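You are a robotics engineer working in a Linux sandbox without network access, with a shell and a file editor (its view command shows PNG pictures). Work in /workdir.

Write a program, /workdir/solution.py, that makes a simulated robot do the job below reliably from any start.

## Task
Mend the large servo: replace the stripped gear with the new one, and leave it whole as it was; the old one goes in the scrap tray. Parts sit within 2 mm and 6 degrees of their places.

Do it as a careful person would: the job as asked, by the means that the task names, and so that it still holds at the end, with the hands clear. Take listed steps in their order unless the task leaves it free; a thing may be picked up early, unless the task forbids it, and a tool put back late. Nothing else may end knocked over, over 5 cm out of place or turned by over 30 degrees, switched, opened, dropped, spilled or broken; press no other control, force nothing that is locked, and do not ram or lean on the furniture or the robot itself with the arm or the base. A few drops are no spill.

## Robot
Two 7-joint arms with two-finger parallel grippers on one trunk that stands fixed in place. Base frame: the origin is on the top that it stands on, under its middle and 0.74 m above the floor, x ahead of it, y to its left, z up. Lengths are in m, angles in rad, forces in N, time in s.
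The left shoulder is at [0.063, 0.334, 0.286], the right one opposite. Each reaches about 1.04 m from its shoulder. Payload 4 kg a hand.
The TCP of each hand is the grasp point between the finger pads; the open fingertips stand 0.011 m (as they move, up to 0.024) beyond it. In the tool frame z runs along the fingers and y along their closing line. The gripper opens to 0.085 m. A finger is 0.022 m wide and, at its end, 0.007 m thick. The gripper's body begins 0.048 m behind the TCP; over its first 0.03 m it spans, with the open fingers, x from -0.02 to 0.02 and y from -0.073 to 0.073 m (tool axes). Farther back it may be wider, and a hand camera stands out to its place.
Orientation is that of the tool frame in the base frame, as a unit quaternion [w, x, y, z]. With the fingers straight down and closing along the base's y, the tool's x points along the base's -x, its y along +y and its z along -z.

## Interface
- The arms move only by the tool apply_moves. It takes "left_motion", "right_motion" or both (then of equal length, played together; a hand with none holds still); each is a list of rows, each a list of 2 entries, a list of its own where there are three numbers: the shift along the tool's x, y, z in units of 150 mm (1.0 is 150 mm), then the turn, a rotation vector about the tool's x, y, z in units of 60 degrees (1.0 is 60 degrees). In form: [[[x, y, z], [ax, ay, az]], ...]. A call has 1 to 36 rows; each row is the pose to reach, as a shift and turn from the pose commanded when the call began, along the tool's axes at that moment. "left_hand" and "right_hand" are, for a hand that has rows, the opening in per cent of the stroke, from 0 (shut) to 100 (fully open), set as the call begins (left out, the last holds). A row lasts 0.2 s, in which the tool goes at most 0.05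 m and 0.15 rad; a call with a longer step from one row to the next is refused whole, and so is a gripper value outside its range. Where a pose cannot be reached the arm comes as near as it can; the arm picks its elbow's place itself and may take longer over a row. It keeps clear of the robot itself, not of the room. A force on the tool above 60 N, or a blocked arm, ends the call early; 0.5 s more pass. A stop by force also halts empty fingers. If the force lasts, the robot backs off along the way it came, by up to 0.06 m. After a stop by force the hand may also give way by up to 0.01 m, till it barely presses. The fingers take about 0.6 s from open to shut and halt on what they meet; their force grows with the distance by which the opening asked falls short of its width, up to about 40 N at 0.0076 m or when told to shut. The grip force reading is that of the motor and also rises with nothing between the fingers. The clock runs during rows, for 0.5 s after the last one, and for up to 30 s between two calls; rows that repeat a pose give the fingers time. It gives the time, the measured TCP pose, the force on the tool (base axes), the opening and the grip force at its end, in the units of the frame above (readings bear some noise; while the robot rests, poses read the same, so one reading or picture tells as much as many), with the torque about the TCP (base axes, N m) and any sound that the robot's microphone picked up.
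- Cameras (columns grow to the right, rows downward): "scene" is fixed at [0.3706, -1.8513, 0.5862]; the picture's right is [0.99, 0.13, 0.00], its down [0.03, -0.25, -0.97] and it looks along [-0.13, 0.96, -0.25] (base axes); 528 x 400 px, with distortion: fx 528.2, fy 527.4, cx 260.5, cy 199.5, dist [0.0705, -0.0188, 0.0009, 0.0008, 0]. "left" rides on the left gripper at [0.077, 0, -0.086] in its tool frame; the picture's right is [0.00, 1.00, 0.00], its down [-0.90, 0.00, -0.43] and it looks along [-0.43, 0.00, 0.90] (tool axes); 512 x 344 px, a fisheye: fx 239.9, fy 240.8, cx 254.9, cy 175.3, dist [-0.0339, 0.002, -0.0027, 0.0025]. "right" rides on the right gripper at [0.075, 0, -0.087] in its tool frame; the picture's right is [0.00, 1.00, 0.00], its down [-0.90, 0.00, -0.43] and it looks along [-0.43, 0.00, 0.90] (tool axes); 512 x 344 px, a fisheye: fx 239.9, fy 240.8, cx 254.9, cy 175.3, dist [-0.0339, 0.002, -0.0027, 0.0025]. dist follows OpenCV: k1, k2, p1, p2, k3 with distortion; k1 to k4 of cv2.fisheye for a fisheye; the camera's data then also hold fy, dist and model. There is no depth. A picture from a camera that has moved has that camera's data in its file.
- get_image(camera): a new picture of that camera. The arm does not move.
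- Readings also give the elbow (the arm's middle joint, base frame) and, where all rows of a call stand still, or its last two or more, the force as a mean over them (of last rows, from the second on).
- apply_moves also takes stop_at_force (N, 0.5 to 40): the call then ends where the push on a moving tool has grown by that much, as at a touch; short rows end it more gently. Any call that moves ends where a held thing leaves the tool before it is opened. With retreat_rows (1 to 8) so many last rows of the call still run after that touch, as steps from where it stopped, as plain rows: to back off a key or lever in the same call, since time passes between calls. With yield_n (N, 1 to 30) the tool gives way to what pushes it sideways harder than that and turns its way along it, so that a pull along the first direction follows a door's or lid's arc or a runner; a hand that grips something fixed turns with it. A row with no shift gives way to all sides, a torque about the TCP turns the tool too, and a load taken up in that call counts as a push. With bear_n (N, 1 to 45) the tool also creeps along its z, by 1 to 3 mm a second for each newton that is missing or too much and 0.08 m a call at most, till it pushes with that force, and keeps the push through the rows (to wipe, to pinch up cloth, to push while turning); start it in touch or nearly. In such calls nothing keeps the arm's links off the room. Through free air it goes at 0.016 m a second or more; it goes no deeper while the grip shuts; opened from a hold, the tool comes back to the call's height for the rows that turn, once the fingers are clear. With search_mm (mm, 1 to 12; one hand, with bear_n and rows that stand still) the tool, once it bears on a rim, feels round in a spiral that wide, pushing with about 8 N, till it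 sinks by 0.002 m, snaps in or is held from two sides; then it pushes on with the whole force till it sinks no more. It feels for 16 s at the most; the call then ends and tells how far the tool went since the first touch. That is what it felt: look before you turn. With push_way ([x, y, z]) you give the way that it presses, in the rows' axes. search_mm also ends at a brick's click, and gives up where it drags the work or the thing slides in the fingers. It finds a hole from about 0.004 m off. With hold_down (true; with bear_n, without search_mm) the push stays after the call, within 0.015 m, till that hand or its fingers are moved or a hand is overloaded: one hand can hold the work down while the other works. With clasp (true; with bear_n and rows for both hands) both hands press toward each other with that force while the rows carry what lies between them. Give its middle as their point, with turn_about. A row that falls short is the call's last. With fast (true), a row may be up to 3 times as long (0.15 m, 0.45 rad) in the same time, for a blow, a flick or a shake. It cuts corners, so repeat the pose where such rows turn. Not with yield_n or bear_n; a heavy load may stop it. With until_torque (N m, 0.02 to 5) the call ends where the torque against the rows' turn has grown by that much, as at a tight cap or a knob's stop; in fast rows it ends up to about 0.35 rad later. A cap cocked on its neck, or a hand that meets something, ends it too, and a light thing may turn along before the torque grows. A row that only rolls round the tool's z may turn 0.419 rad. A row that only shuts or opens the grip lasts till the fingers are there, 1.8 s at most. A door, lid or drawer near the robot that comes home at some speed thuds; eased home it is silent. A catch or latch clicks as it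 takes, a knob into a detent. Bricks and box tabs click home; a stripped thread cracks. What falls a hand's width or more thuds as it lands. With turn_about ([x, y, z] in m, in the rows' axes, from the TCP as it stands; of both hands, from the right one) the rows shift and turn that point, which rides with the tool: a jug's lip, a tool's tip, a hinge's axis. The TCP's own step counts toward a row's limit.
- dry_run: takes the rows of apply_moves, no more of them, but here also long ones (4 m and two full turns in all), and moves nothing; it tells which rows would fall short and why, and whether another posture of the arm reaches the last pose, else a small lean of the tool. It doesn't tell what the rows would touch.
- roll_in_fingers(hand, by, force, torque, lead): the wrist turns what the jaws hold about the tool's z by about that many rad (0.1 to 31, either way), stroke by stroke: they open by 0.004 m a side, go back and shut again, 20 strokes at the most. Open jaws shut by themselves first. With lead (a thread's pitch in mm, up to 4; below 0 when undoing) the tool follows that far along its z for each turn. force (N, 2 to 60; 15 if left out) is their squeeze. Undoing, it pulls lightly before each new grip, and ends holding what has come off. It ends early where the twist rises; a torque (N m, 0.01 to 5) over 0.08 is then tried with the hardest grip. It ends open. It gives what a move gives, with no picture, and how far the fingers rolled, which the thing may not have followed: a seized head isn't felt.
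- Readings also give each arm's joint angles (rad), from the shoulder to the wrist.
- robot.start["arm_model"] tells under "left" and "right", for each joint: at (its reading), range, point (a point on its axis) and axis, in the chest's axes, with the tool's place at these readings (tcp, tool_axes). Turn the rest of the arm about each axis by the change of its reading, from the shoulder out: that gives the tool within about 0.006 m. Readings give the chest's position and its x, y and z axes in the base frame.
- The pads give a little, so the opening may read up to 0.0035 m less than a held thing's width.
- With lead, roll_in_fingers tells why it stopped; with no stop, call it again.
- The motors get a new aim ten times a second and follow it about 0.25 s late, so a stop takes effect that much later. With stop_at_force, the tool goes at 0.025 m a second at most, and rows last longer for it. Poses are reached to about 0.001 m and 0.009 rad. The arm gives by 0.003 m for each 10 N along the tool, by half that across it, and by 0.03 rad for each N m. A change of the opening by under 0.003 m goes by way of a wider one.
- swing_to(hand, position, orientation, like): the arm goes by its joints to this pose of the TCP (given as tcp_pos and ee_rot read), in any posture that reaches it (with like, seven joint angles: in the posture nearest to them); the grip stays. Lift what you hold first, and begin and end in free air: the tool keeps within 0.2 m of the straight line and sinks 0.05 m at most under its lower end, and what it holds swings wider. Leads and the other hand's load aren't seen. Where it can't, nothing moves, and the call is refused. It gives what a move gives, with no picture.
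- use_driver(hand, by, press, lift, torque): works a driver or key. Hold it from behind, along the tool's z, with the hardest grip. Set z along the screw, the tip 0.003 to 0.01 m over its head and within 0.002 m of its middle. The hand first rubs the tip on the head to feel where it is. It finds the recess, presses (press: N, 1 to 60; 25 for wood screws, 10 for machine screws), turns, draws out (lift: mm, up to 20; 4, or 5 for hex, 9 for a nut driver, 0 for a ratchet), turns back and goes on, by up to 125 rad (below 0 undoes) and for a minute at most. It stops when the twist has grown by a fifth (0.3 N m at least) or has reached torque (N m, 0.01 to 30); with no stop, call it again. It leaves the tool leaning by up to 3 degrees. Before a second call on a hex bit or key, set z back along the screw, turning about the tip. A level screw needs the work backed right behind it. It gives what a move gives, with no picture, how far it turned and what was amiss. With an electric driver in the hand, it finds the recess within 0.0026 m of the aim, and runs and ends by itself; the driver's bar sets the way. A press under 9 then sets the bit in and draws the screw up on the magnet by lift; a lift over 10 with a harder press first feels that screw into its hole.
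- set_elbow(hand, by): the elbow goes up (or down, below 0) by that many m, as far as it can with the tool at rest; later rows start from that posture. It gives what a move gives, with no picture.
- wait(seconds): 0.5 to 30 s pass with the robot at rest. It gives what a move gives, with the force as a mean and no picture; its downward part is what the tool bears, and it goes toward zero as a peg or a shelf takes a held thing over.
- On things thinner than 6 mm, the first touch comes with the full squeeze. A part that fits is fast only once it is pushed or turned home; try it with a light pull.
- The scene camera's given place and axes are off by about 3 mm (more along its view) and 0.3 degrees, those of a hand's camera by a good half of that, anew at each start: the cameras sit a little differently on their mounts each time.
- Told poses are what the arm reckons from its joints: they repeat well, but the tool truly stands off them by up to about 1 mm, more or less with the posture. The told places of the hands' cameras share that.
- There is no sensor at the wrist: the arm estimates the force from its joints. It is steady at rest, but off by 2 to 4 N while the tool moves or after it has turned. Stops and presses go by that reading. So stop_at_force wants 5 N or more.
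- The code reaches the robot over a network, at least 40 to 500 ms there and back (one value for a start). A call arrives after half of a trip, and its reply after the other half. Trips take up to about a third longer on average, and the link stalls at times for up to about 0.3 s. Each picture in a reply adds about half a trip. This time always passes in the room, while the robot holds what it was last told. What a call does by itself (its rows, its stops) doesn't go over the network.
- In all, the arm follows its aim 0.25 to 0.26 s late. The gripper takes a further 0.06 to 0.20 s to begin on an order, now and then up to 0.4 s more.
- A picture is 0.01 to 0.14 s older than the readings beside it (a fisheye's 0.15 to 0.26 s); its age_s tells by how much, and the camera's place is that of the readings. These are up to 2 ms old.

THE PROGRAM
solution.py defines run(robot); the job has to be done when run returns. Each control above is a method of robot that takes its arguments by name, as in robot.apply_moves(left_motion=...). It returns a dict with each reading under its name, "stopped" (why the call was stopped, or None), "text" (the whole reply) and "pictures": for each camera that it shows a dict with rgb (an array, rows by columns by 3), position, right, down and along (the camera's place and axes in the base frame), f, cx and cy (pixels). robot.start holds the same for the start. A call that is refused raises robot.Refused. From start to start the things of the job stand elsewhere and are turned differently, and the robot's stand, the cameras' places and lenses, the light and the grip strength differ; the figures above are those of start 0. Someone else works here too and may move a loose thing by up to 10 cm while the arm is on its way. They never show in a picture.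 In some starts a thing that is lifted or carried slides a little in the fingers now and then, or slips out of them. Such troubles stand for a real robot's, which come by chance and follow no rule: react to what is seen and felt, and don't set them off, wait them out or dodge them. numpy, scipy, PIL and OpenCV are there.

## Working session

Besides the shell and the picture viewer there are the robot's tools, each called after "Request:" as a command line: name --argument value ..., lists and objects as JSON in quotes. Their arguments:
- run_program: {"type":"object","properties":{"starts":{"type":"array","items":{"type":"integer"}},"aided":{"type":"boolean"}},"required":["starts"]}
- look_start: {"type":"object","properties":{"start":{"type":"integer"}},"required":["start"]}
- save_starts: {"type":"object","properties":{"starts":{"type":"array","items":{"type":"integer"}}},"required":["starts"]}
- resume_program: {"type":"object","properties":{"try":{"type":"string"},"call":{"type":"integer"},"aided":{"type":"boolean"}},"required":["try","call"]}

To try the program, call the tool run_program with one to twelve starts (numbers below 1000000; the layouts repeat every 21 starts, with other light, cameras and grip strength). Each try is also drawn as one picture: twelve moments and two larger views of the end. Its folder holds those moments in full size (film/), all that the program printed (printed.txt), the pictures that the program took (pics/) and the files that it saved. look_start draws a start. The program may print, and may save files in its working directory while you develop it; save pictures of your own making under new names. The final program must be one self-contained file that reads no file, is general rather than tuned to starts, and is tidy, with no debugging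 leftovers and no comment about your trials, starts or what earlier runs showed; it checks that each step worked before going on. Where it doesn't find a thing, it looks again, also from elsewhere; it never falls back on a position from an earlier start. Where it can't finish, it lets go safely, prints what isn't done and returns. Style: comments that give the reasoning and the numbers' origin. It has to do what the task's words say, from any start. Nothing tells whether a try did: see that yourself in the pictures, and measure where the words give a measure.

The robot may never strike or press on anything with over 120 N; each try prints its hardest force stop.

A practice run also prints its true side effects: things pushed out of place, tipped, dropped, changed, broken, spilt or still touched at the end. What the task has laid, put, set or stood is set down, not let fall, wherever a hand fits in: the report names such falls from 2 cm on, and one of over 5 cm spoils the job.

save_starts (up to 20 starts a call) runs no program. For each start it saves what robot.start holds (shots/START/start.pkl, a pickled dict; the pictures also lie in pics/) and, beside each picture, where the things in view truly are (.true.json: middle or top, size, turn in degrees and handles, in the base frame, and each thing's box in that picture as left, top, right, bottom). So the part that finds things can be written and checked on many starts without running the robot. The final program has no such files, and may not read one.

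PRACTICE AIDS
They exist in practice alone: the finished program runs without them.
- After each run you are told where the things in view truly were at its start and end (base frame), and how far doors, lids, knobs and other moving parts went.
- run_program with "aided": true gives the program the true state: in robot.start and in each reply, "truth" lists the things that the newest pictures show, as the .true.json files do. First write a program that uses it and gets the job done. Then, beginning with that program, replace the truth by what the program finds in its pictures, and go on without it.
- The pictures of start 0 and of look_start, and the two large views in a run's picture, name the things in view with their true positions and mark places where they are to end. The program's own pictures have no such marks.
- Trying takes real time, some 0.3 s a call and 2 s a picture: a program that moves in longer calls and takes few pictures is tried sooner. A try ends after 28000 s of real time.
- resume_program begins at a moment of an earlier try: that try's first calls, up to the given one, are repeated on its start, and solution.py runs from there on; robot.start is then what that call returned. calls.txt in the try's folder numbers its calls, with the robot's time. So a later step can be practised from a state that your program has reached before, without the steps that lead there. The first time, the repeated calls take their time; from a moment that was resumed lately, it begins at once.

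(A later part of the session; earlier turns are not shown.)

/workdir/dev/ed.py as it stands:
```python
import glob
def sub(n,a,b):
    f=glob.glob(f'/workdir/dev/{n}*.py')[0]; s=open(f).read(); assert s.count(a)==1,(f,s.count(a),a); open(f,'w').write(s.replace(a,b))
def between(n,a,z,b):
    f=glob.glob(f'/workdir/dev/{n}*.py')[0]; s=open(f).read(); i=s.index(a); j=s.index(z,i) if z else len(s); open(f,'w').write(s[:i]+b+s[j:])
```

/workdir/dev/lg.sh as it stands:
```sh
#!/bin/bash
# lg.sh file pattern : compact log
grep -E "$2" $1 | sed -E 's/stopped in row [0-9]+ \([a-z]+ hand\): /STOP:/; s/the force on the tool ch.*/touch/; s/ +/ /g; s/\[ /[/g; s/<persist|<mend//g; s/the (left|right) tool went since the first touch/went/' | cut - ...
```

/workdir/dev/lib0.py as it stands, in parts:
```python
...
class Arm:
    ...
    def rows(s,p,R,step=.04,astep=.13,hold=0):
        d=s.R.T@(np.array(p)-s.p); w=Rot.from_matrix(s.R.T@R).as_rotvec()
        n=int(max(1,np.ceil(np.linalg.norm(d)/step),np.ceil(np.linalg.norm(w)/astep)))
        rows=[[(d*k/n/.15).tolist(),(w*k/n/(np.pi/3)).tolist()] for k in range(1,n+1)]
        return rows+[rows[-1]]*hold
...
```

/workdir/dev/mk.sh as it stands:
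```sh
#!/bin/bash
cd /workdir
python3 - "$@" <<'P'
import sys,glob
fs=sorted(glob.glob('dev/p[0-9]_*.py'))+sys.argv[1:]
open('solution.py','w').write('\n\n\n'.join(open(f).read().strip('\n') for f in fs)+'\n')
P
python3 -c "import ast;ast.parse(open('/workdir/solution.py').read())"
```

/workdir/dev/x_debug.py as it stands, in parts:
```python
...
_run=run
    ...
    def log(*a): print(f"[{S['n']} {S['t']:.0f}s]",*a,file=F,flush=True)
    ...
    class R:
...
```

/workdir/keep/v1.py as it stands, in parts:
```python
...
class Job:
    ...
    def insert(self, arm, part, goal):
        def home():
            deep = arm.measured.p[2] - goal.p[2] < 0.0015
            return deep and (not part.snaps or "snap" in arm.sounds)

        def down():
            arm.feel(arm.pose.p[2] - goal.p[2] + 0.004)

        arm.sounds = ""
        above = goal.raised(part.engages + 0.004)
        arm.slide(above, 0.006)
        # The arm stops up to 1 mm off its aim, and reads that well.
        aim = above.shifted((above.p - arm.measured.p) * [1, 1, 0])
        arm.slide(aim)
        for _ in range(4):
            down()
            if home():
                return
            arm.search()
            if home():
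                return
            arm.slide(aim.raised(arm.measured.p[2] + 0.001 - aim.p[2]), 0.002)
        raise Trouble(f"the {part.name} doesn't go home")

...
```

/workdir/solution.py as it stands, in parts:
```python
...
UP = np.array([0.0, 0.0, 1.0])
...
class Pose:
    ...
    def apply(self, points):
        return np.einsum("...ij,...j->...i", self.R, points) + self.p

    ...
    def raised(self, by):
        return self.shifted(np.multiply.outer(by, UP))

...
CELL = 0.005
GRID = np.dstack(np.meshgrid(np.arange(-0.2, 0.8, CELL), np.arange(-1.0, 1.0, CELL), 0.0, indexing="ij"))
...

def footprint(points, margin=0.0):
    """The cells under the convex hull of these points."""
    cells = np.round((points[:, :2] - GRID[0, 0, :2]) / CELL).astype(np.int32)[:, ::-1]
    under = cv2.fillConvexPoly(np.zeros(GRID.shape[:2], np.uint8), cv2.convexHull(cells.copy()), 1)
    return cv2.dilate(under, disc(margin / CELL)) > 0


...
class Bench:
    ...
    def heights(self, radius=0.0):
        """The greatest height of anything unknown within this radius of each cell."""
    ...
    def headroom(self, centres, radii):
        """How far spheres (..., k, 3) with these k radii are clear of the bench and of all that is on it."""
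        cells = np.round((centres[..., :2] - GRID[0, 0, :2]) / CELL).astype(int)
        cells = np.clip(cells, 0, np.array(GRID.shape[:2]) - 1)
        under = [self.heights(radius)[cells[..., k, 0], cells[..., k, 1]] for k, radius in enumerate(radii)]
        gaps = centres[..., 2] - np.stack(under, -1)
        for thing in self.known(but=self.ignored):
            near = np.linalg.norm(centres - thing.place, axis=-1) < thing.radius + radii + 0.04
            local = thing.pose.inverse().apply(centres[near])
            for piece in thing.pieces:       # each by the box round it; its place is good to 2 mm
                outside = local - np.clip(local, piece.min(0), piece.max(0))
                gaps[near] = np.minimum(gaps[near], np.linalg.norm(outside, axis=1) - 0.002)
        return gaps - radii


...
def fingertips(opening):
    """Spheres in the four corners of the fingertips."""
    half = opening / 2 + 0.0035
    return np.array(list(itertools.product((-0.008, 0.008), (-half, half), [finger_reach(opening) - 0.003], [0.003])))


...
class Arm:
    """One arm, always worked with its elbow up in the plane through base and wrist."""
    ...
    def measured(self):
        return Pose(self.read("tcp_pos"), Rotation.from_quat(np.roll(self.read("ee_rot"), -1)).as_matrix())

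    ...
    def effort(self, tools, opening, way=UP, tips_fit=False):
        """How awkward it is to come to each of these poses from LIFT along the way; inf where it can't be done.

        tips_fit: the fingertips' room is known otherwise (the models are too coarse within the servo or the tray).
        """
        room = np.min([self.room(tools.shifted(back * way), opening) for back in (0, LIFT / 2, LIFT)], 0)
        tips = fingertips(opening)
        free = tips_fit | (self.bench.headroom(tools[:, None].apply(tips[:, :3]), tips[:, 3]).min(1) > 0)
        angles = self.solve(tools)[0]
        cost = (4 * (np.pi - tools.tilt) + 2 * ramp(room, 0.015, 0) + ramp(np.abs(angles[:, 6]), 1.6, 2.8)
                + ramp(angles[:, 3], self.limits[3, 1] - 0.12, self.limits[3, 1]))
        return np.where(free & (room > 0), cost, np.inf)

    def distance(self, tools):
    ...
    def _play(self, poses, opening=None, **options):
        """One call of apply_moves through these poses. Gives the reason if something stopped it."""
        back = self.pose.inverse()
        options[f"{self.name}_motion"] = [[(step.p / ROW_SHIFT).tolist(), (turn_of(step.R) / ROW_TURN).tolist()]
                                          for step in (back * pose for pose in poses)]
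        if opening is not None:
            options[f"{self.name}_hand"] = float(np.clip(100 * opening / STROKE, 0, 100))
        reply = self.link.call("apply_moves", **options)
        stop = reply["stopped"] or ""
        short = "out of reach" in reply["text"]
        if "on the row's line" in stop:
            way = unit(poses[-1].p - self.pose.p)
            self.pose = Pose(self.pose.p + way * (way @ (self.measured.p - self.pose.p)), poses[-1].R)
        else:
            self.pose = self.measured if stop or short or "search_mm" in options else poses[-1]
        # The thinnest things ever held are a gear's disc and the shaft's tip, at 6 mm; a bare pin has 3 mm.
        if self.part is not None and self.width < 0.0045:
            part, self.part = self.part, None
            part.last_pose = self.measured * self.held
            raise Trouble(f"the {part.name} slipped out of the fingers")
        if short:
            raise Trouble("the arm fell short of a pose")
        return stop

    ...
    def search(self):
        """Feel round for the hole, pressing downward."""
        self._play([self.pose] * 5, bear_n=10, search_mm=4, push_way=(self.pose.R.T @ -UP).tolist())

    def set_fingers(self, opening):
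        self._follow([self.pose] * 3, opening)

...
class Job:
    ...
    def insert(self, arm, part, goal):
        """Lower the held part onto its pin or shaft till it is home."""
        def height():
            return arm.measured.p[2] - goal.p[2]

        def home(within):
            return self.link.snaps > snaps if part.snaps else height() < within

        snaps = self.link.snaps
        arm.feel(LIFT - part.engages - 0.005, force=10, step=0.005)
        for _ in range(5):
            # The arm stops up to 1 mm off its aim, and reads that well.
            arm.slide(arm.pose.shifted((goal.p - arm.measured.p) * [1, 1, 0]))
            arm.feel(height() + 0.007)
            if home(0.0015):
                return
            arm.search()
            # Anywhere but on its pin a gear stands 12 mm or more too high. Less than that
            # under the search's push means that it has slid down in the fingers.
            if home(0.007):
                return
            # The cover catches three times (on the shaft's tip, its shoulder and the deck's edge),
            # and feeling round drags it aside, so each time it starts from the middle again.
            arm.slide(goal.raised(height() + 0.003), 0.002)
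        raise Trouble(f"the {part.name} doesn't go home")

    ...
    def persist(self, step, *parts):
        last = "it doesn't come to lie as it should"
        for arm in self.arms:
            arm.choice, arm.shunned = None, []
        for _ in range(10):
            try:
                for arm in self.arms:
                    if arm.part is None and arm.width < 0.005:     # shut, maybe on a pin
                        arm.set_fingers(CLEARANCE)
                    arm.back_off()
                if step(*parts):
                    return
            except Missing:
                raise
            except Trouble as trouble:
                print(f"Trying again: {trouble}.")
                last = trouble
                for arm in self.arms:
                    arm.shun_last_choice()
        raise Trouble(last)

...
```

```bash
cd /workdir; for f in runs/018*/log.txt; do echo "== $f"; grep -E "heard" $f | sed -E 's/ +/ /g; s/ [0-9]+ \[.*heard/ /; s/stopped.*//; s/<(mount|pick|persist|back_off)//g; s/^\[[0-9]+ [0-9]+s\] //' | tr '\n' ';' | cut -c1-300; echo; grep -E "look_over.*pops" $f | sed -E "s/[(']//g; s/0\.([0-9])/.\1/g" | cut -c12-330; done
```

```text
== runs/018_start126/log.txt
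l slide : pop;l slide : pop;l search<insert : snap ;l search<insert : snap ;

  look_over [.95, .82] pops 2 snaps 2 [new gear, [.123, -.233, .06], [.052, .068], 0), gear cover, [.123, -.23, .062], [.049, .075], 0), drive wheel, [.123, -.214, .086], [.078, .093], 0), stripped gear, [.262, -.112, .012], [.004, .02], 0)]
== runs/018_start131/log.txt
r slide : pop;r slide : pop;r feel<insert : snap ;r feel<insert : snap ;

  look_over [.94, .71] pops 2 snaps 2 [new gear, [.127, .033, .06], [.052, .068], 0), output gear, [.127, .014, .069], [.052, .086], 0), gear cover, [.127, .03, .062], [.049, .075], 0), drive wheel, [.127, .014, .086], [.078, .093], 0), stripped gear, [.1, -.205, .012], [.004, .02], 0)]
== runs/018_start136/log.txt
r slide : pop;r slide : pop;r feel<insert : snap ;r feel<insert : snap ;

  look_over [.90, .71] pops 2 snaps 2 [new gear, [.177, .033, .06], [.052, .068], 0), gear cover, [.177, .03, .062], [.049, .075], 0), drive wheel, [.177, .015, .086], [.078, .093], 0), stripped gear, [.184, -.118, .012], [.004, .02], 0)]
== runs/018_start139/log.txt
r slide : pop;r slide : pop;r search<insert : snap ;r search<insert : snap ;

  look_over [.89, .72] pops 2 snaps 2 [new gear, [.177, .033, .06], [.052, .068], 0), gear cover, [.177, .03, .062], [.049, .075], 0), drive wheel, [.177, .015, .086], [.078, .093], 0), stripped gear, [.167, -.165, .012], [.004, .02], 0)]
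== runs/018_start140/log.txt
r slide : pop;r slide : pop;r search<insert : snap ;r feel<insert : snap ;

  look_over [.93, .73] pops 2 snaps 2 [new gear, [.177, .033, .06], [.052, .068], 0), gear cover, [.177, .03, .062], [.049, .075], 0), drive wheel, [.177, .014, .086], [.078, .093], 0), stripped gear, [.092, -.122, .012], [.004, .02], 0)]
== runs/018_start142/log.txt
r slide : pop;r slide : pop;r search<insert : snap ;r search<insert : snap ;

  look_over [.88, .71] pops 2 snaps 2 [new gear, [.127, .033, .06], [.052, .068], 0), output gear, [.127, .014, .069], [.052, .086], 0), gear cover, [.127, .03, .062], [.049, .075], 0), drive wheel, [.127, .014, .086], [.078, .093], 0), stripped gear, [.119, -.21, .012], [.004, .02], 0)]
== runs/018_start143/log.txt
r slide : pop;r slide : pop;r feel<insert : snap ;r feel<insert : snap ;

  look_over [.89, .69] pops 2 snaps 2 [new gear, [.177, .033, .06], [.052, .068], 0), gear cover, [.177, .03, .062], [.049, .075], 0), drive wheel, [.177, .015, .086], [.078, .093], 0), stripped gear, [.277, -.058, .012], [.004, .02], 0)]
== runs/018_start144/log.txt
r slide : pop;r slide : pop;r search<insert : snap ;r feel<insert : snap ;

  look_over [.92, .72] pops 2 snaps 2 [new gear, [.177, .033, .06], [.052, .068], 0), gear cover, [.177, .03, .062], [.049, .075], 0), drive wheel, [.177, .015, .086], [.078, .093], 0), stripped gear, [.074, -.141, .012], [.004, .02], 0)]
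== runs/018_start145/log.txt
r slide : pop;r slide : pop;r search<insert : snap ;r feel<insert : snap ;

  look_over [.88, .71] pops 2 snaps 2 [new gear, [.177, .083, .06], [.052, .068], 0), gear cover, [.177, .08, .062], [.049, .075], 0), drive wheel, [.177, .064, .086], [.078, .093], 0), stripped gear, [.126, -.072, .012], [.004, .02], 0)]
== runs/018_start146/log.txt
r slide : pop;r slide : pop;TROUBLE the gear cover slipped out of the fingers | ['heard: thud', ';r search<insert : snap ;r search<insert : snap ;

  look_over [.92, .72] pops 2 snaps 2 [new gear, [.177, .033, .06], [.052, .068], 0), gear cover, [.177, .03, .062], [.049, .075], 0), drive wheel, [.177, .015, .086], [.078, .093], 0), stripped gear, [.062, -.132, .012], [.004, .02], 0)]
```

```bash
cd /workdir && grep -E "holding|<insert|insert |TROUBLE|found gear c|confirm gear c" runs/018_start131/log.txt | awk '/found gear cover/{f=1} f' | sed -E 's/ +/ /g; s/\[ /[/g; s/stopped in row [0-9]+ \([a-z]+ hand\): /STOP:/; s/the force on the tool ch.*/touch/; s/<(insert|mount)//g; s/the (left|right) tool went since the first touch/went/; s/elb [0-9]+//' | cut -c1-190 | tail -42 | head -34; echo; dev/lg.sh runs/018_start139/log.txt "new gear|feel<pick" 220 | sed -n 1,14p
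```

```text
[130 276s] r slide 1 [127.5 14.2 112.3] yaw 149.0 tilt 179.3 err [-0.3 -0.1 0.7] F [0.4 1.1 0.2] w 8.3 
[131 279s] r feel 13 [128.1 14.6 94.3] yaw 149.0 tilt 179.3 err [0.3 0.3 -0. ] F [1.5 -0.5 1.2] w 8.3  STOP:touch
[135 284s] confirm gear cover True [146.6 134. 0. ] yaw -52.5 tilt 0.0 match 0.99 sight 1.00 TRUE [0.144, 0.134, 0.016] z [0.0, 0.031] yaw -52.0 tilt 8
[141 295s] look 32 right holding [127.6 29.8 98.8] yaw -90.5 tilt 0.4 TRUE [0.127, 0.031, 0.115] z [0.099, 0.13] yaw -91.0 tilt 5
[141 295s] insert gear cover [127.7 41.9 79.7] yaw 89.5 tilt 179.5
[142 297s] r feel 6 [127.5 41.5 101.5] yaw 89.4 tilt 179.3 err [-0.2 -0.4 -0.2] F [-0.9 0.8 0. ] w 37.4 
[143 298s] r slide 1 [128.1 42.8 101.9] yaw 89.4 tilt 179.3 err [0.3 0.5 0.2] F [-0.7 1.1 0.8] w 37.4 
[144 301s] r feel 15 [128.3 41.9 83.1] yaw 89.4 tilt 179.3 err [0.5 -0.4 -0. ] F [-0.3 -2.7 -1.7] w 36.4  STOP:touch
[145 318s] r search 5 [127.3 41. 78.2] yaw 89.0 tilt 177.9 err [0. 0. 0.] F [-2.3 0.1 5. ] w 36.0  went: [-0.0009, -0.001, -0.0045]
[146 320s] r slide 2 [127.9 41.5 79.7] yaw 89.4 tilt 179.3 err [0.2 -0.4 -1.5] F [-1.3 2.4 -1.2] w 36.0 
[147 320s] r slide 1 [127.9 41.7 79.5] yaw 89.2 tilt 179.2 err [0.5 -0.6 -1.7] F [-0.9 0.3 1.3] w 36.0 
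[148 322s] r feel 4 [128. 41.6 79.4] yaw 89.4 tilt 179.5 err [0.6 -0.7 -0. ] F [-4.2 1.9 -0.9] w 36.0  STOP:touch
[149 339s] r search 5 [125.7 41.1 78.6] yaw 88.9 tilt 177.9 err [0. 0. 0.] F [7.1 -0.4 7.6] w 36.0  went: [-0.0023, -0.0006, -0.0004]
[150 340s] r slide 2 [126.6 41.5 79.3] yaw 89.4 tilt 179.1 err [-1.1 -0.4 -2.3] F [8.7 2.6 1.4] w 36.0 
[151 341s] r slide 1 [126.8 41.5 79.3] yaw 89.5 tilt 179.2 err [-1.9 -0.8 -2.3] F [7.3 2.3 1.8] w 36.0 
[152 342s] r feel 4 [127. 41.5 79.2] yaw 89.5 tilt 179.4 err [-1.7 -0.8 -0. ] F [0.5 -0.2 1.2] w 36.0  STOP:touch
[153 360s] r search 5 [127.8 40.9 78.4] yaw 89.3 tilt 178.5 err [0. 0. 0.] F [-3.5 0.7 7.5] w 36.0  went: [0.0006, -0.0007, -0.0005]
[154 360s] r slide 2 [128.1 41.1 78.9] yaw 89.5 tilt 179.5 err [0.4 -0.8 -2.5] F [-2. 0. 3.2] w 36.0 
[155 361s] r slide 1 [128.1 41.3 78.9] yaw 89.5 tilt 179.5 err [0.9 -1.4 -2.5] F [-1.3 -1. 3.7] w 36.0 
[156 363s] r feel 4 [128.1 41.4 79. ] yaw 89.4 tilt 179.4 err [0.9 -1.3 -0. ] F [-0.8 -0.5 2.7] w 36.0  STOP:touch
[157 380s] r search 5 [126.3 41.1 78.8] yaw 89.5 tilt 178.4 err [0. 0. 0.] F [10.7 0.6 9.9] w 36.0  went: [-0.0019, -0.0005, -0.0002]
[158 381s] r slide 2 [126.8 41.6 79.2] yaw 89.6 tilt 179.0 err [-0.9 -0.3 -2.6] F [11.7 0.5 3.1] w 36.0 
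[159 382s] r slide 1 [126.9 41.7 79.1] yaw 89.7 tilt 179.2 err [-1.6 -0.5 -2.7] F [9. -1.2 3.6] w 36.0 
[160 383s] r feel 4 [127.1 41.6 79. ] yaw 89.7 tilt 179.4 err [-1.4 -0.6 -0. ] F [-1.6 0.6 0.2] w 36.0  STOP:touch
[161 400s] r search 5 [128.4 42.1 78.6] yaw 89.2 tilt 179.0 err [0. 0. 0.] F [-4. -4.4 11.3] w 36.0  went: [0.0013, 0.0005, -0.0002]
[162 401s] r slide 2 [128.2 42.8 79.1] yaw 89.4 tilt 179.3 err [0.5 0.9 -2.5] F [-0.7 0. 3.5] w 36.0 
[162 401s] TROUBLE the gear cover doesn't go home | []
[172 420s] confirm gear cover True [160.4 182. -0. ] yaw -90.8 tilt 0.0 match 1.02 sight 1.00 TRUE [0.159, 0.182, 0.013] z [0.0, 0.026] yaw -90.0 tilt 0
[178 431s] look 34 right holding [127.8 30.8 98.9] yaw -90.3 tilt 0.6 TRUE [0.127, 0.032, 0.112] z [0.099, 0.126] yaw -90.0 tilt 1
[178 431s] insert gear cover [127.4 43. 79.8] yaw 89.7 tilt 179.5
[179 433s] r feel 6 [127.6 43.9 101.6] yaw 89.8 tilt 179.0 err [0.2 0.9 -0.2] F [0.8 0.7 0.2] w 36.0 
[180 434s] r slide 1 [127.3 43. 101.8] yaw 89.8 tilt 179.0 err [0.1 0.9 0. ] F [0.7 -0.6 2.2] w 36.0 
[181 437s] r feel 15 [127.3 42.9 88.1] yaw 89.8 tilt 178.9 err [0.1 0.8 -0. ] F [-3.2 1.4 0.3] w 36.0  STOP:touch
[182 442s] r search 5 [124.7 43.1 82.3] yaw 90.4 tilt 178.5 err [0. 0. 0.] F [-1. 2.4 1.4] w 36.0  went: [-0.0028, 0.0001, -0.0055] STOP:it sank and bears again, or is held fro

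[30 63s] best_fit new gear [44.1 107.2 1.2] yaw 59.5 tilt 1.5 match 0.87 TRUE [0.045, 0.107, 0.008] z [0.0, 0.016] yaw 153.0 tilt 0
[30 63s] found new gear [44.3 107.1 -0. ] yaw 0.0 tilt 0.0 TRUE [0.045, 0.107, 0.008] z [0.0, 0.016] yaw 153.0 tilt 0
[34 69s] r feel<pick<take 6 [175.8 14.7 107. ] yaw 164.3 tilt 179.7 err [-0. -0.3 0. ] F [1. 0.7 -0.9] w 47.9 elb 34
[46 92s] r feel<pick<take 6 [176.1 31.4 79.5] yaw 89.3 tilt 179.8 err [0.1 0.4 -0.5] F [-0.5 0.7 -0.5] w 56.4 elb 19
[58 114s] r feel<pick<take 6 [176.1 15. 94.5] yaw 89.4 tilt 179.8 err [0.3 0. 0. ] F [-0.2 0.6 1.8] w 28.1 elb 15
[69 133s] r feel<pick<take 6 [175.6 34. 83.3] yaw 104.3 tilt 179.8 err [-0.4 0. -0.7] F [0.9 1.5 0.4] w 29.9 elb 6
[77 148s] STEP mount new gear cpu 7
[79 152s] confirm new gear True [44.3 106.1 0. ] yaw 0.0 tilt 0.0 match 0.93 sight 1.00 TRUE [0.045, 0.107, 0.008] z [0.0, 0.016] yaw 153.0 tilt 0
[81 155s] r feel<pick<mount 6 [45.1 106.2 35.6] yaw 104.8 tilt 179.7 err [0.8 0.1 -0. ] F [0.1 -0.3 2.2] w 29.6 elb 0 STOP:touch
[82 156s] TROUBLE the fingers met something on their way to the new gear | []
[93 176s] best_fit new gear [43.6 107.9 0.9] yaw 0.1 tilt 4.1 match 0.92 TRUE [0.045, 0.107, 0.008] z [0.0, 0.016] yaw 153.0 tilt 0
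[93 176s] found new gear [43.8 107.7 0. ] yaw 0.1 tilt 0.0 TRUE [0.045, 0.107, 0.008] z [0.0, 0.016] yaw 153.0 tilt 0
[96 181s] confirm new gear True [43.7 107.4 0. ] yaw 0.1 tilt 0.0 match 0.94 sight 1.00 TRUE [0.045, 0.107, 0.008] z [0.0, 0.016] yaw 153.0 tilt 0
[98 184s] r feel<pick<mount 6 [44. 108. 31.5] yaw -44.9 tilt 179.7 err [0.3 0.6 -0.5] F [-1.5 1.2 -0.5] w 29.9 elb 25
```

```bash
cd /workdir && python3 - <<'E'
import sys; sys.path.insert(0,'dev')
from ed import *
sub('p5',' or "search_mm" in options else',' else')
sub('p5','''        self._play([self.pose] * 5, bear_n=10, search_mm=4, push_way=(self.pose.R.T @ -UP).tolist())
''','''        if not self._play([self.pose] * 5, bear_n=10, search_mm=4, push_way=(self.pose.R.T @ -UP).tolist()):
            self.pose = self.measured.raised(-0.003)     # it still presses, and gives 3 mm for these 10 N
''')
sub('p7','for _ in range(5):\n            # The arm stops','for _ in range(4):\n            # The arm stops')
sub('p4','''def footprint(points, margin=0.0):
    """The cells under the convex hull of these points."""
    cells = np.round((points[:, :2] - GRID[0, 0, :2]) / CELL).astype(np.int32)[:, ::-1]
    under = cv2.fillConvexPoly(np.zeros(GRID.shape[:2], np.uint8), cv2.convexHull(cells.copy()), 1)
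''','''def cells_under(points):
    """Their rows and their columns."""
    cells = np.round((points[..., :2] - GRID[0, 0, :2]) / CELL)
    return tuple(np.moveaxis(np.clip(cells, 0, np.array(GRID.shape[:2]) - 1).astype(np.int32), -1, 0))


def footprint(points, margin=0.0):
    """The cells under the convex hull of these points."""
    hull = cv2.convexHull(np.stack(cells_under(points)[::-1], 1))
    under = cv2.fillConvexPoly(np.zeros(GRID.shape[:2], np.uint8), hull, 1)
''')
sub('p4','''        cells = np.round((centres[..., :2] - GRID[0, 0, :2]) / CELL).astype(int)
        cells = np.clip(cells, 0, np.array(GRID.shape[:2]) - 1)
        under = [self.heights(radius)[cells[..., k, 0], cells[..., k, 1]] for k, radius in enumerate(radii)]
''','''        rows, columns = cells_under(centres)
        under = [self.heights(radius)[rows[..., k], columns[..., k]] for k, radius in enumerate(radii)]
''')
sub('p5','''        return np.where(free & (room > 0), cost, np.inf)
''','''        if not tips_fit:     # the map is blank close round a part, so the fingers prefer where bare bench was seen
            beside = tools[:, None].apply(fingertips(opening + 0.008)[:, :3])
            cost += 0.5 * (self.bench.carved[cells_under(beside)] > beside[..., 2]).sum(1)
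        return np.where(free & (room > 0), cost, np.inf)
''')
E
cat > dev/x_drop.py <<'E'
def _test(robot):
    # test build only: let go of the part once per step, somewhere on its way
    rng=np.random.default_rng(int(abs(robot.start['pictures']['left']['f'])*1e6)%2**31)
    St=dict(armed=False)
    pers=Job.persist; fol=Arm._follow
    def persist(s,step,*p):
        St['armed']=bool(p); return pers(s,step,*p)
    def follow(s,poses,opening=None):
        if St['armed'] and s.part is not None and _sys._getframe(1).f_code.co_name=='travel' and len(poses)>3:
            St['armed']=False
            k=int(np.clip(rng.uniform(-.1,1.1)*(len(poses)-2),0,len(poses)-2))
            if s.part.name=='stripped gear': k//=2
            if k: fol(s,poses[:k])
            part,s.part=s.part,None; log('DROP',part.name,k,len(poses),(s.measured*s.held).p*1000)
            fol(s,poses[k:k+3],s.width+.008); s.part=part
            s.set_fingers(0)
        return fol(s,poses,opening)
    Job.persist=persist; Arm._follow=follow
    _run(robot)
E
python3 dev/fake.py 13 12 0 7 && dev/mk.sh dev/x_debug.py dev/x_drop.py && sed -i 's/^                print(f"Trying again: {trouble}.")/                pass/' solution.py
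```

```text
13(13) OK 242s cpu 8 pics 26 carries 8 Done 
12(12) OK 261s cpu 8 pics 27 carries 9 Done 
0(0) OK 289s cpu 10 pics 29 carries 9 Done 
7(7) OK 243s cpu 9 pics 26 carries 8 Done 
```

Request:
run_program --starts '[148,151,153,155,157,161,149,166]' --aided true

```text
start 148: the program ran to its end; ended at 495 s after 217 calls; force stops 0; side effects: none; picture: runs/019_start148/film.png
truly, at the start (base frame, m): new gear middle [0.161, 0.321, 0.008], turned 45.0 degrees; gear cover middle [0.177, 0.03, 0.062], turned -90.0 degrees; drive wheel middle [0.177, 0.014, 0.086], turned -90.0 degrees; scrap top [0.275, -0.013, 0.004], turned 92.0 degrees; leaflet middle [0.504, 0.001, 0.133], turned -94.0 degrees; scrap tray middle [0.275, -0.013, 0.012], turned 92.0 degrees; small dish middle [0.227, 0.42, 0.011], turned -90.0 degrees; trackball ball middle [0.238, -0.247, 0.025], turned 179.0 degrees; small dish middle [0.238, -0.247, 0.011], turned -84.0 degrees; puzzle piece middle [0.217, 0.518, 0.009], turned 179.0 degrees; position card middle [0.466, -0.435, 0.124], turned -90.0 degrees
truly, at the end (base frame, m): new gear middle [0.161, 0.321, 0.008], turned 45.0 degrees; output gear middle [0.212, 0.156, 0.009], turned 110.0 degrees; gear cover middle [0.257, 0.156, 0.013], turned -145.0 degrees; drive wheel middle [0.336, 0.1, 0.008], turned -162.0 degrees; stripped gear middle [0.177, 0.033, 0.06], turned -90.0 degrees; scrap top [0.275, -0.013, 0.004], turned 92.0 degrees; position card middle [0.466, -0.435, 0.124], turned -90.0 degrees; puzzle piece middle [0.077, 0.615, 0.009], turned -93.0 degrees; puzzle piece middle [0.217, 0.615, 0.009], turned -88.0 degrees; trackball ball middle [0.238, -0.247, 0.025], turned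 179.0 degrees; small dish middle [0.238, -0.247, 0.011], turned -84.0 degrees; puzzle piece middle [0.217, 0.518, 0.009], turned 179.0 degrees; puzzle piece middle [0.077, 0.518, 0.009], turned -1.0 degrees; puzzle piece middle [0.077, 0.421, 0.009], turned -177.0 degrees; small dish middle [0.227, 0.42, 0.011], turned -90.0 degrees; leaflet middle [0.504, 0.001, 0.133], turned -94.0 degrees
Not done: taking off the output gear (the output gear is nowhere to be seen).
Not done: putting the stripped gear in the tray.
Not done: fitting the new gear.
Not done: fitting the output gear.
Not done: fitting the gear cover.
Not done: fitting the drive wheel.
Not done: pressing all home.
Not done: looking the servo over.

start 151: the program ran to its end; ended at 528 s after 231 calls; force stops 0; side effects: none; picture: runs/019_start151/film.png
truly, at the start (base frame, m): new gear middle [0.258, -0.01, 0.008], turned 113.0 degrees; gear cover middle [0.177, 0.03, 0.062], turned -90.0 degrees; drive wheel middle [0.177, 0.014, 0.086], turned -90.0 degrees; scrap top [0.198, -0.187, 0.004], turned -79.0 degrees; leaflet middle [0.499, 0.025, 0.133], turned -90.0 degrees; position card middle [0.466, -0.435, 0.124], turned -90.0 degrees; trackball ball middle [0.327, -0.087, 0.025], turned 179.0 degrees; small dish middle [0.327, -0.087, 0.011], turned -84.0 degrees; scrap tray middle [0.198, -0.187, 0.012], turned -79.0 degrees; small dish middle [0.227, 0.42, 0.011], turned -90.0 degrees
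truly, at the end (base frame, m): new gear middle [0.258, -0.01, 0.008], turned 113.0 degrees; output gear middle [0.177, 0.014, 0.069], turned -94.0 degrees; gear cover middle [0.198, 0.266, 0.034], turned 102.0 degrees; drive wheel middle [0.377, 0.063, 0.008], turned -45.0 degrees; stripped gear middle [0.177, 0.033, 0.06], turned -87.0 degrees; scrap top [0.198, -0.187, 0.004], turned -79.0 degrees; small dish middle [0.227, 0.42, 0.011], turned -90.0 degrees; gear holder middle [0.082, 0.125, 0.011], turned -103.0 degrees; puzzle piece middle [0.077, 0.421, 0.009], turned -177.0 degrees; puzzle piece middle [0.217, 0.518, 0.009], turned 179.0 degrees; puzzle piece middle [0.077, 0.518, 0.009], turned -1.0 degrees; puzzle piece middle [0.077, 0.615, 0.009], turned -93.0 degrees; puzzle piece middle [0.217, 0.615, 0.009], turned -88.0 degrees; leaflet middle [0.499, 0.025, 0.133], turned -90.0 degrees; trackball ball middle [0.327, -0.087, 0.025], turned 179.0 degrees; small dish middle [0.327, -0.087, 0.011], turned -84.0 degrees
Not done: taking off the gear cover (the arm fell short of a pose).
Not done: taking off the output gear.
Not done: putting the stripped gear in the tray.
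Not done: fitting the new gear.
Not done: fitting the output gear.
Not done: fitting the gear cover.
Not done: fitting the drive wheel.
Not done: pressing all home.
Not done: looking the servo over.
Not done: taking the hands away (the arm fell short of a pose).

start 153: the program ran to its end; ended at 197 s after 103 calls; force stops 0; side effects: sv horn on the floor; picture: runs/019_start153/film.png
truly, at the start (base frame, m): new gear middle [0.095, -0.154, 0.008], turned 88.0 degrees; gear cover middle [0.123, -0.23, 0.062], turned 90.0 degrees; drive wheel middle [0.123, -0.214, 0.086], turned 90.0 degrees; scrap top [0.135, -0.009, 0.004], turned 65.0 degrees; gear holder middle [0.248, -0.42, 0.011], turned 130.0 degrees; puzzle piece middle [0.223, -0.621, 0.009], turned 3.0 degrees; puzzle piece middle [0.223, -0.718, 0.009], turned 179.0 degrees; scrap tray middle [0.135, -0.009, 0.012], turned 65.0 degrees
truly, at the end (base frame, m): gear cover middle [0.123, -0.23, 0.062], turned 90.0 degrees; scrap top [0.135, -0.009, 0.004], turned 65.0 degrees; gear holder middle [0.248, -0.42, 0.011], turned 130.0 degrees; puzzle piece middle [0.223, -0.621, 0.009], turned 3.0 degrees; small dish middle [0.073, -0.62, 0.011], turned 90.0 degrees; puzzle piece middle [0.223, -0.718, 0.009], turned 179.0 degrees; puzzle piece middle [0.083, -0.718, 0.009], turned -1.0 degrees; puzzle piece middle [0.223, -0.815, 0.009], turned 87.0 degrees; puzzle piece middle [0.083, -0.815, 0.009], turned 92.0 degrees; leaflet middle [-0.197, -0.261, 0.133], turned 82.0 degrees
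Not done: taking off the drive wheel (the drive wheel is nowhere to be seen).
Not done: taking off the gear cover.
Not done: taking off the output gear.
Not done: putting the stripped gear in the tray.
Not done: fitting the new gear.
Not done: fitting the output gear.
Not done: fitting the gear cover.
Not done: fitting the drive wheel.
Not done: pressing all home.
Not done: looking the servo over.
Not done: taking the hands away (the arm fell short of a pose).

start 155: the program ran to its end; ended at 456 s after 235 calls; force stops 0; side effects: none; picture: runs/019_start155/film.png
truly, at the start (base frame, m): new gear middle [0.204, 0.071, 0.008], turned -47.0 degrees; gear cover middle [0.127, 0.03, 0.062], turned -90.0 degrees; drive wheel middle [0.127, 0.014, 0.086], turned -90.0 degrees; scrap top [0.11, -0.124, 0.004], turned -65.0 degrees; leaflet middle [0.446, 0.055, 0.133], turned -92.0 degrees; trackball ball middle [0.281, -0.053, 0.025], turned 150.0 degrees; small dish middle [0.281, -0.053, 0.011], turned -113.0 degrees; position card middle [0.416, -0.435, 0.124], turned -90.0 degrees; scrap tray middle [0.11, -0.124, 0.012], turned -65.0 degrees
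truly, at the end (base frame, m): new gear middle [0.177, 0.04, 0.008], turned -9.0 degrees; gear cover middle [0.28, 0.121, 0.013], turned -90.0 degrees; drive wheel middle [0.178, 0.017, 0.008], turned -91.0 degrees; stripped gear middle [0.12, -0.122, 0.012], turned -12.0 degrees; scrap top [0.11, -0.124, 0.004], turned -65.0 degrees; position card middle [0.416, -0.435, 0.124], turned -90.0 degrees; puzzle piece middle [0.167, 0.615, 0.009], turned -88.0 degrees; puzzle piece middle [0.027, 0.615, 0.009], turned -93.0 degrees; puzzle piece middle [0.167, 0.518, 0.009], turned 179.0 degrees; puzzle piece middle [0.027, 0.518, 0.009], turned -1.0 degrees; small dish middle [0.177, 0.42, 0.011], turned -90.0 degrees; puzzle piece middle [0.027, 0.421, 0.009], turned -177.0 degrees
Not done: fitting the new gear (neither hand can get at the new gear).
Not done: fitting the output gear.
Not done: fitting the gear cover.
Not done: fitting the drive wheel.
Not done: pressing all home.
Not done: looking the servo over.

start 157: the program ran to its end; ended at 443 s after 183 calls; force stops 0; side effects: sv cover is still touched; picture: runs/019_start157/film.png
truly, at the start (base frame, m): new gear middle [0.26, 0.147, 0.008], turned 53.0 degrees; gear cover middle [0.177, 0.03, 0.062], turned -90.0 degrees; drive wheel middle [0.177, 0.014, 0.086], turned -90.0 degrees; scrap top [0.182, -0.138, 0.004], turned -100.0 degrees; leaflet middle [0.453, 0.067, 0.133], turned -89.0 degrees; trackball ball middle [0.289, -0.137, 0.025], turned 155.0 degrees; small dish middle [0.289, -0.137, 0.011], turned -109.0 degrees; position card middle [0.466, -0.435, 0.124], turned -90.0 degrees; scrap tray middle [0.182, -0.138, 0.012], turned -100.0 degrees; small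 dish middle [0.227, 0.42, 0.011], turned -90.0 degrees
truly, at the end (base frame, m): new gear middle [0.26, 0.147, 0.008], turned 53.0 degrees; output gear middle [0.177, 0.014, 0.069], turned -89.0 degrees; gear cover middle [0.283, -0.018, 0.034], turned -150.0 degrees; drive wheel middle [0.246, 0.041, 0.008], turned -92.0 degrees; stripped gear middle [0.177, 0.033, 0.06], turned -92.0 degrees; scrap top [0.182, -0.138, 0.004], turned -100.0 degrees; trackball ball middle [0.289, -0.137, 0.025], turned 155.0 degrees; small dish middle [0.289, -0.137, 0.011], turned -109.0 degrees; scrap tray middle [0.182, -0.138, 0.012], turned -100.0 degrees; leaflet middle [0.453, 0.067, 0.133], turned -89.0 degrees; gear holder middle [0.151, 0.186, 0.011], turned -123.0 degrees; puzzle piece middle [0.077, 0.615, 0.009], turned -93.0 degrees; puzzle piece middle [0.217, 0.615, 0.009], turned -88.0 degrees; puzzle piece middle [0.217, 0.518, 0.009], turned 179.0 degrees; puzzle piece middle [0.077, 0.518, 0.009], turned -1.0 degrees; puzzle piece middle [0.077, 0.421, 0.009], turned -177.0 degrees
Not done: taking off the gear cover (the gear cover met something above its place).
Not done: taking off the output gear.
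Not done: putting the stripped gear in the tray.
Not done: fitting the new gear.
Not done: fitting the output gear.
Not done: fitting the gear cover.
Not done: fitting the drive wheel.
Not done: pressing all home.
Not done: looking the servo over.
Not done: taking the hands away (the gear cover met something above its place).

start 161: the program ran to its end; ended at 435 s after 205 calls; force stops 0; side effects: none; picture: runs/019_start161/film.png
truly, at the start (base frame, m): new gear middle [0.087, 0.057, 0.008], turned -173.0 degrees; gear cover middle [0.177, 0.03, 0.062], turned -90.0 degrees; drive wheel middle [0.177, 0.014, 0.086], turned -90.0 degrees; scrap top [0.091, -0.123, 0.004], turned -94.0 degrees; leaflet middle [0.472, 0.001, 0.133], turned -88.0 degrees; position card middle [0.466, -0.435, 0.124], turned -90.0 degrees; gear holder middle [0.189, 0.208, 0.011], turned -90.0 degrees; trackball ball middle [0.182, -0.254, 0.025], turned -161.0 degrees; small dish middle [0.182, -0.254, 0.011], turned -64.0 degrees
truly, at the end (base frame, m): new gear middle [0.087, 0.057, 0.008], turned -173.0 degrees; gear cover middle [0.18, 0.03, 0.065], turned -101.0 degrees; drive wheel middle [0.3, 0.022, 0.008], turned -79.0 degrees; scrap top [0.091, -0.123, 0.004], turned -94.0 degrees; position card middle [0.493, -0.439, 0.124], turned -88.0 degrees; puzzle piece middle [0.077, 0.615, 0.009], turned -93.0 degrees; puzzle piece middle [0.217, 0.615, 0.009], turned -88.0 degrees; puzzle piece middle [0.217, 0.518, 0.009], turned 179.0 degrees; puzzle piece middle [0.077, 0.518, 0.009], turned -1.0 degrees; trackball ball middle [0.182, -0.254, 0.025], turned -161.0 degrees; small dish middle [0.182, -0.254, 0.011], turned -64.0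 degrees; puzzle piece middle [0.077, 0.421, 0.009], turned -177.0 degrees; small dish middle [0.227, 0.42, 0.011], turned -90.0 degrees; leaflet middle [0.472, 0.001, 0.133], turned -88.0 degrees
Not done: taking off the gear cover (the gear cover is nowhere to be seen).
Not done: taking off the output gear.
Not done: putting the stripped gear in the tray.
Not done: fitting the new gear.
Not done: fitting the output gear.
Not done: fitting the gear cover.
Not done: fitting the drive wheel.
Not done: pressing all home.
Not done: looking the servo over.

start 149: the program ran to its end; ended at 479 s after 204 calls; force stops 0; side effects: none; picture: runs/019_start149/film.png
truly, at the start (base frame, m): new gear middle [0.266, 0.554, 0.008], turned -84.0 degrees; gear cover middle [0.173, 0.52, 0.062], turned 90.0 degrees; drive wheel middle [0.173, 0.536, 0.086], turned 90.0 degrees; scrap top [0.093, 0.598, 0.004], turned 62.0 degrees; puzzle piece middle [0.273, 0.032, 0.009], turned 179.0 degrees; puzzle piece middle [0.273, 0.129, 0.009], turned 3.0 degrees; puzzle piece middle [0.273, -0.065, 0.009], turned 87.0 degrees; trackball ball middle [0.099, 0.749, 0.025], turned 16.0 degrees; scrap tray middle [0.093, 0.598, 0.012], turned 62.0 degrees; small dish middle [0.099, 0.749, 0.011], turned 113.0 degrees; puzzle piece middle [0.133, 0.032, 0.009], turned -1.0 degrees; small dish middle [0.123, 0.13, 0.011], turned 90.0 degrees; puzzle piece middle [0.133, -0.065, 0.009], turned 92.0 degrees; gear holder middle [0.22, 0.323, 0.011], turned 117.0 degrees; leaflet middle [-0.119, 0.442, 0.133], turned 84.0 degrees
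truly, at the end (base frame, m): new gear middle [0.266, 0.554, 0.008], turned -84.0 degrees; gear cover middle [0.192, 0.518, 0.067], turned 115.0 degrees; drive wheel middle [0.241, 0.622, 0.008], turned 81.0 degrees; stripped gear middle [0.173, 0.517, 0.06], turned 91.0 degrees; scrap top [0.093, 0.598, 0.004], turned 62.0 degrees; trackball ball middle [0.099, 0.749, 0.025], turned 16.0 degrees; scrap tray middle [0.093, 0.598, 0.012], turned 62.0 degrees; small dish middle [0.099, 0.749, 0.011], turned 113.0 degrees; puzzle piece middle [0.273, -0.065, 0.009], turned 87.0 degrees; leaflet middle [-0.119, 0.442, 0.133], turned 84.0 degrees
Not done: taking off the gear cover (the fingers shut to 42.9 mm, which isn't the gear cover).
Not done: taking off the output gear.
Not done: putting the stripped gear in the tray.
Not done: fitting the new gear.
Not done: fitting the output gear.
Not done: fitting the gear cover.
Not done: fitting the drive wheel.
Not done: pressing all home.
Not done: looking the servo over.

start 166: the program ran to its end; ended at 245 s after 113 calls; force stops 0; side effects: none; picture: runs/019_start166/film.png
truly, at the start (base frame, m): new gear middle [0.252, 0.128, 0.008], turned -12.0 degrees; gear cover middle [0.177, 0.08, 0.062], turned -90.0 degrees; drive wheel middle [0.177, 0.065, 0.086], turned -90.0 degrees; scrap top [0.127, -0.073, 0.004], turned -85.0 degrees; leaflet middle [0.486, 0.084, 0.133], turned -92.0 degrees; trackball ball middle [0.252, -0.093, 0.025], turned -177.0 degrees; small dish middle [0.252, -0.093, 0.011], turned -80.0 degrees; small dish middle [0.227, 0.47, 0.011], turned -90.0 degrees; scrap tray middle [0.127, -0.073, 0.012], turned -85.0 degrees; position card middle [0.466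, -0.385, 0.124], turned -90.0 degrees; puzzle piece middle [0.217, 0.568, 0.009], turned 179.0 degrees
truly, at the end (base frame, m): new gear middle [0.252, 0.128, 0.008], turned -12.0 degrees; output gear middle [0.177, 0.064, 0.069], turned -90.0 degrees; gear cover middle [0.177, 0.08, 0.062], turned -90.0 degrees; drive wheel middle [0.283, 0.199, 0.008], turned -22.0 degrees; scrap top [0.127, -0.073, 0.004], turned -85.0 degrees; position card middle [0.466, -0.385, 0.124], turned -90.0 degrees; puzzle piece middle [0.077, 0.665, 0.009], turned -93.0 degrees; puzzle piece middle [0.217, 0.665, 0.009], turned -88.0 degrees; puzzle piece middle [0.217, 0.568, 0.009], turned 179.0 degrees; puzzle piece middle [0.077, 0.568, 0.009], turned -1.0 degrees; puzzle piece middle [0.077, 0.471, 0.009], turned -177.0 degrees; small dish middle [0.227, 0.47, 0.011], turned -90.0 degrees; trackball ball middle [0.252, -0.093, 0.025], turned -177.0 degrees; small dish middle [0.252, -0.093, 0.011], turned -80.0 degrees
Not done: taking off the drive wheel (the arm fell short of a pose).
Not done: taking off the gear cover.
Not done: taking off the output gear.
Not done: putting the stripped gear in the tray.
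Not done: fitting the new gear.
Not done: fitting the output gear.
Not done: fitting the gear cover.
Not done: fitting the drive wheel.
Not done: pressing all home.
Not done: looking the servo over.
```

```bash
cd /workdir; cat > dev/lg.sh <<'E'
#!/bin/bash
# lg.sh file pattern : compact log
grep -E "$2" $1 | sed -E 's/stopped in row [0-9]+ \([a-z]+ hand\): /STOP:/; s/the force on the tool ch.*/touch/; s/ +/ /g; s/\[ /[/g; s/<persist|<mend|<follow|follow<//g; s/the (left|right) tool went since the first touch/went/; s/ \| \[\]//; s/ [0-9]+s\]/]/; s/0\.([0-9]{3})/.\1/g' | cut -c1-${3:-190}
E
for s in 166 153 151; do echo == $s; dev/lg.sh runs/019_start$s/log.txt "DROP|TROUBLE|best_fit [dg]" 170 | awk '!(/fell short/ && n++>2)' | head -24; done
```

```text
== 166
[35] DROP drive wheel 2 9 [206.7 63.2 105.6]
[37] TROUBLE the drive wheel slipped out of the fingers
[47] best_fit drive wheel [344.7 115.6 16.3] yaw -180.0 tilt 179.0 match 0.99 TRUE [.345, .115, .008] z [0.0, .015] yaw 71.0 tilt 180
[68] TROUBLE the arm fell short of a pose
[69] TROUBLE the arm fell short of a pose
[70] TROUBLE the arm fell short of a pose
== 153
[41] DROP drive wheel 2 9 [149.9 -215.9 104.7]
[43] TROUBLE the drive wheel slipped out of the fingers | ['heard: thud, thud']
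[55] TROUBLE the arm fell short of a pose
[65] best_fit drive wheel [87.3 -608.8 12.4] yaw 75.0 tilt 81.1 match 0.61 TRUE [.427, -.146, -.732] z [-0.74, -.725] yaw 77.0 tilt 180
[93] best_fit drive wheel [94.2 -653. 13. ] yaw 114.7 tilt 80.3 match 0.61 TRUE [.427, -.146, -.732] z [-0.74, -.725] yaw 77.0 tilt 180
[93] TROUBLE the drive wheel is nowhere to be seen | ['taken']
[94] TROUBLE the arm fell short of a pose
[95] TROUBLE the arm fell short of a pose
== 151
[40] DROP drive wheel 2 9 [207.4 27.7 105.1]
[42] TROUBLE the drive wheel slipped out of the fingers
[53] best_fit drive wheel [378. 64. -7.1] yaw 59.7 tilt 1.5 match 0.89 TRUE [.377, .063, .008] z [0.0, .015] yaw -45.0 tilt 180
[60] DROP gear cover 0 13 [178.1 31.1 99.6]
[62] TROUBLE the gear cover slipped out of the fingers
[70] best_fit gear cover [185. 36.3 65.5] yaw -68.8 tilt 93.3 match 0.67 TRUE [.173, .028, .067] z [.049, .086] yaw -70.0 tilt 11
[92] best_fit gear cover [301.2 166.2 19.8] yaw 171.6 tilt 90.8 match 0.94 TRUE [.298, .153, .018] z [0.0, .036] yaw 172.0 tilt 90
[113] best_fit gear cover [282.4 243.9 26.3] yaw -38.5 tilt 175.0 match 0.94 TRUE [.282, .244, .013] z [0.0, .026] yaw -38.0 tilt 0
[133] best_fit gear cover [290.8 62.4 26.6] yaw 81.1 tilt 176.1 match 0.94 TRUE [0.29, .063, .013] z [-.002, .028] yaw 81.0 tilt 177
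[154] best_fit gear cover [307.2 226.3 26.6] yaw 81.4 tilt 176.4 match 0.95 TRUE [.306, .227, .013] z [-.002, .028] yaw 81.0 tilt 177
[175] best_fit gear cover [300.8 127. 35.7] yaw -35.3 tilt 90.2 match 0.94 TRUE [.299, .116, .034] z [0.0, .068] yaw -97.0 tilt 90
[184] TROUBLE the gear cover slipped out of the fingers | ['STOP:the held thing left the tool; the commanded pose is now the measured one']
[196] best_fit gear cover [324.1 212.8 27.1] yaw -107.7 tilt 176.5 match 0.94 TRUE [.323, .213, .013] z [-.002, .028] yaw 72.0 tilt 177
[214] TROUBLE the arm fell short of a pose
[221] TROUBLE the arm fell short of a pose
[221] TROUBLE the arm fell short of a pose
```

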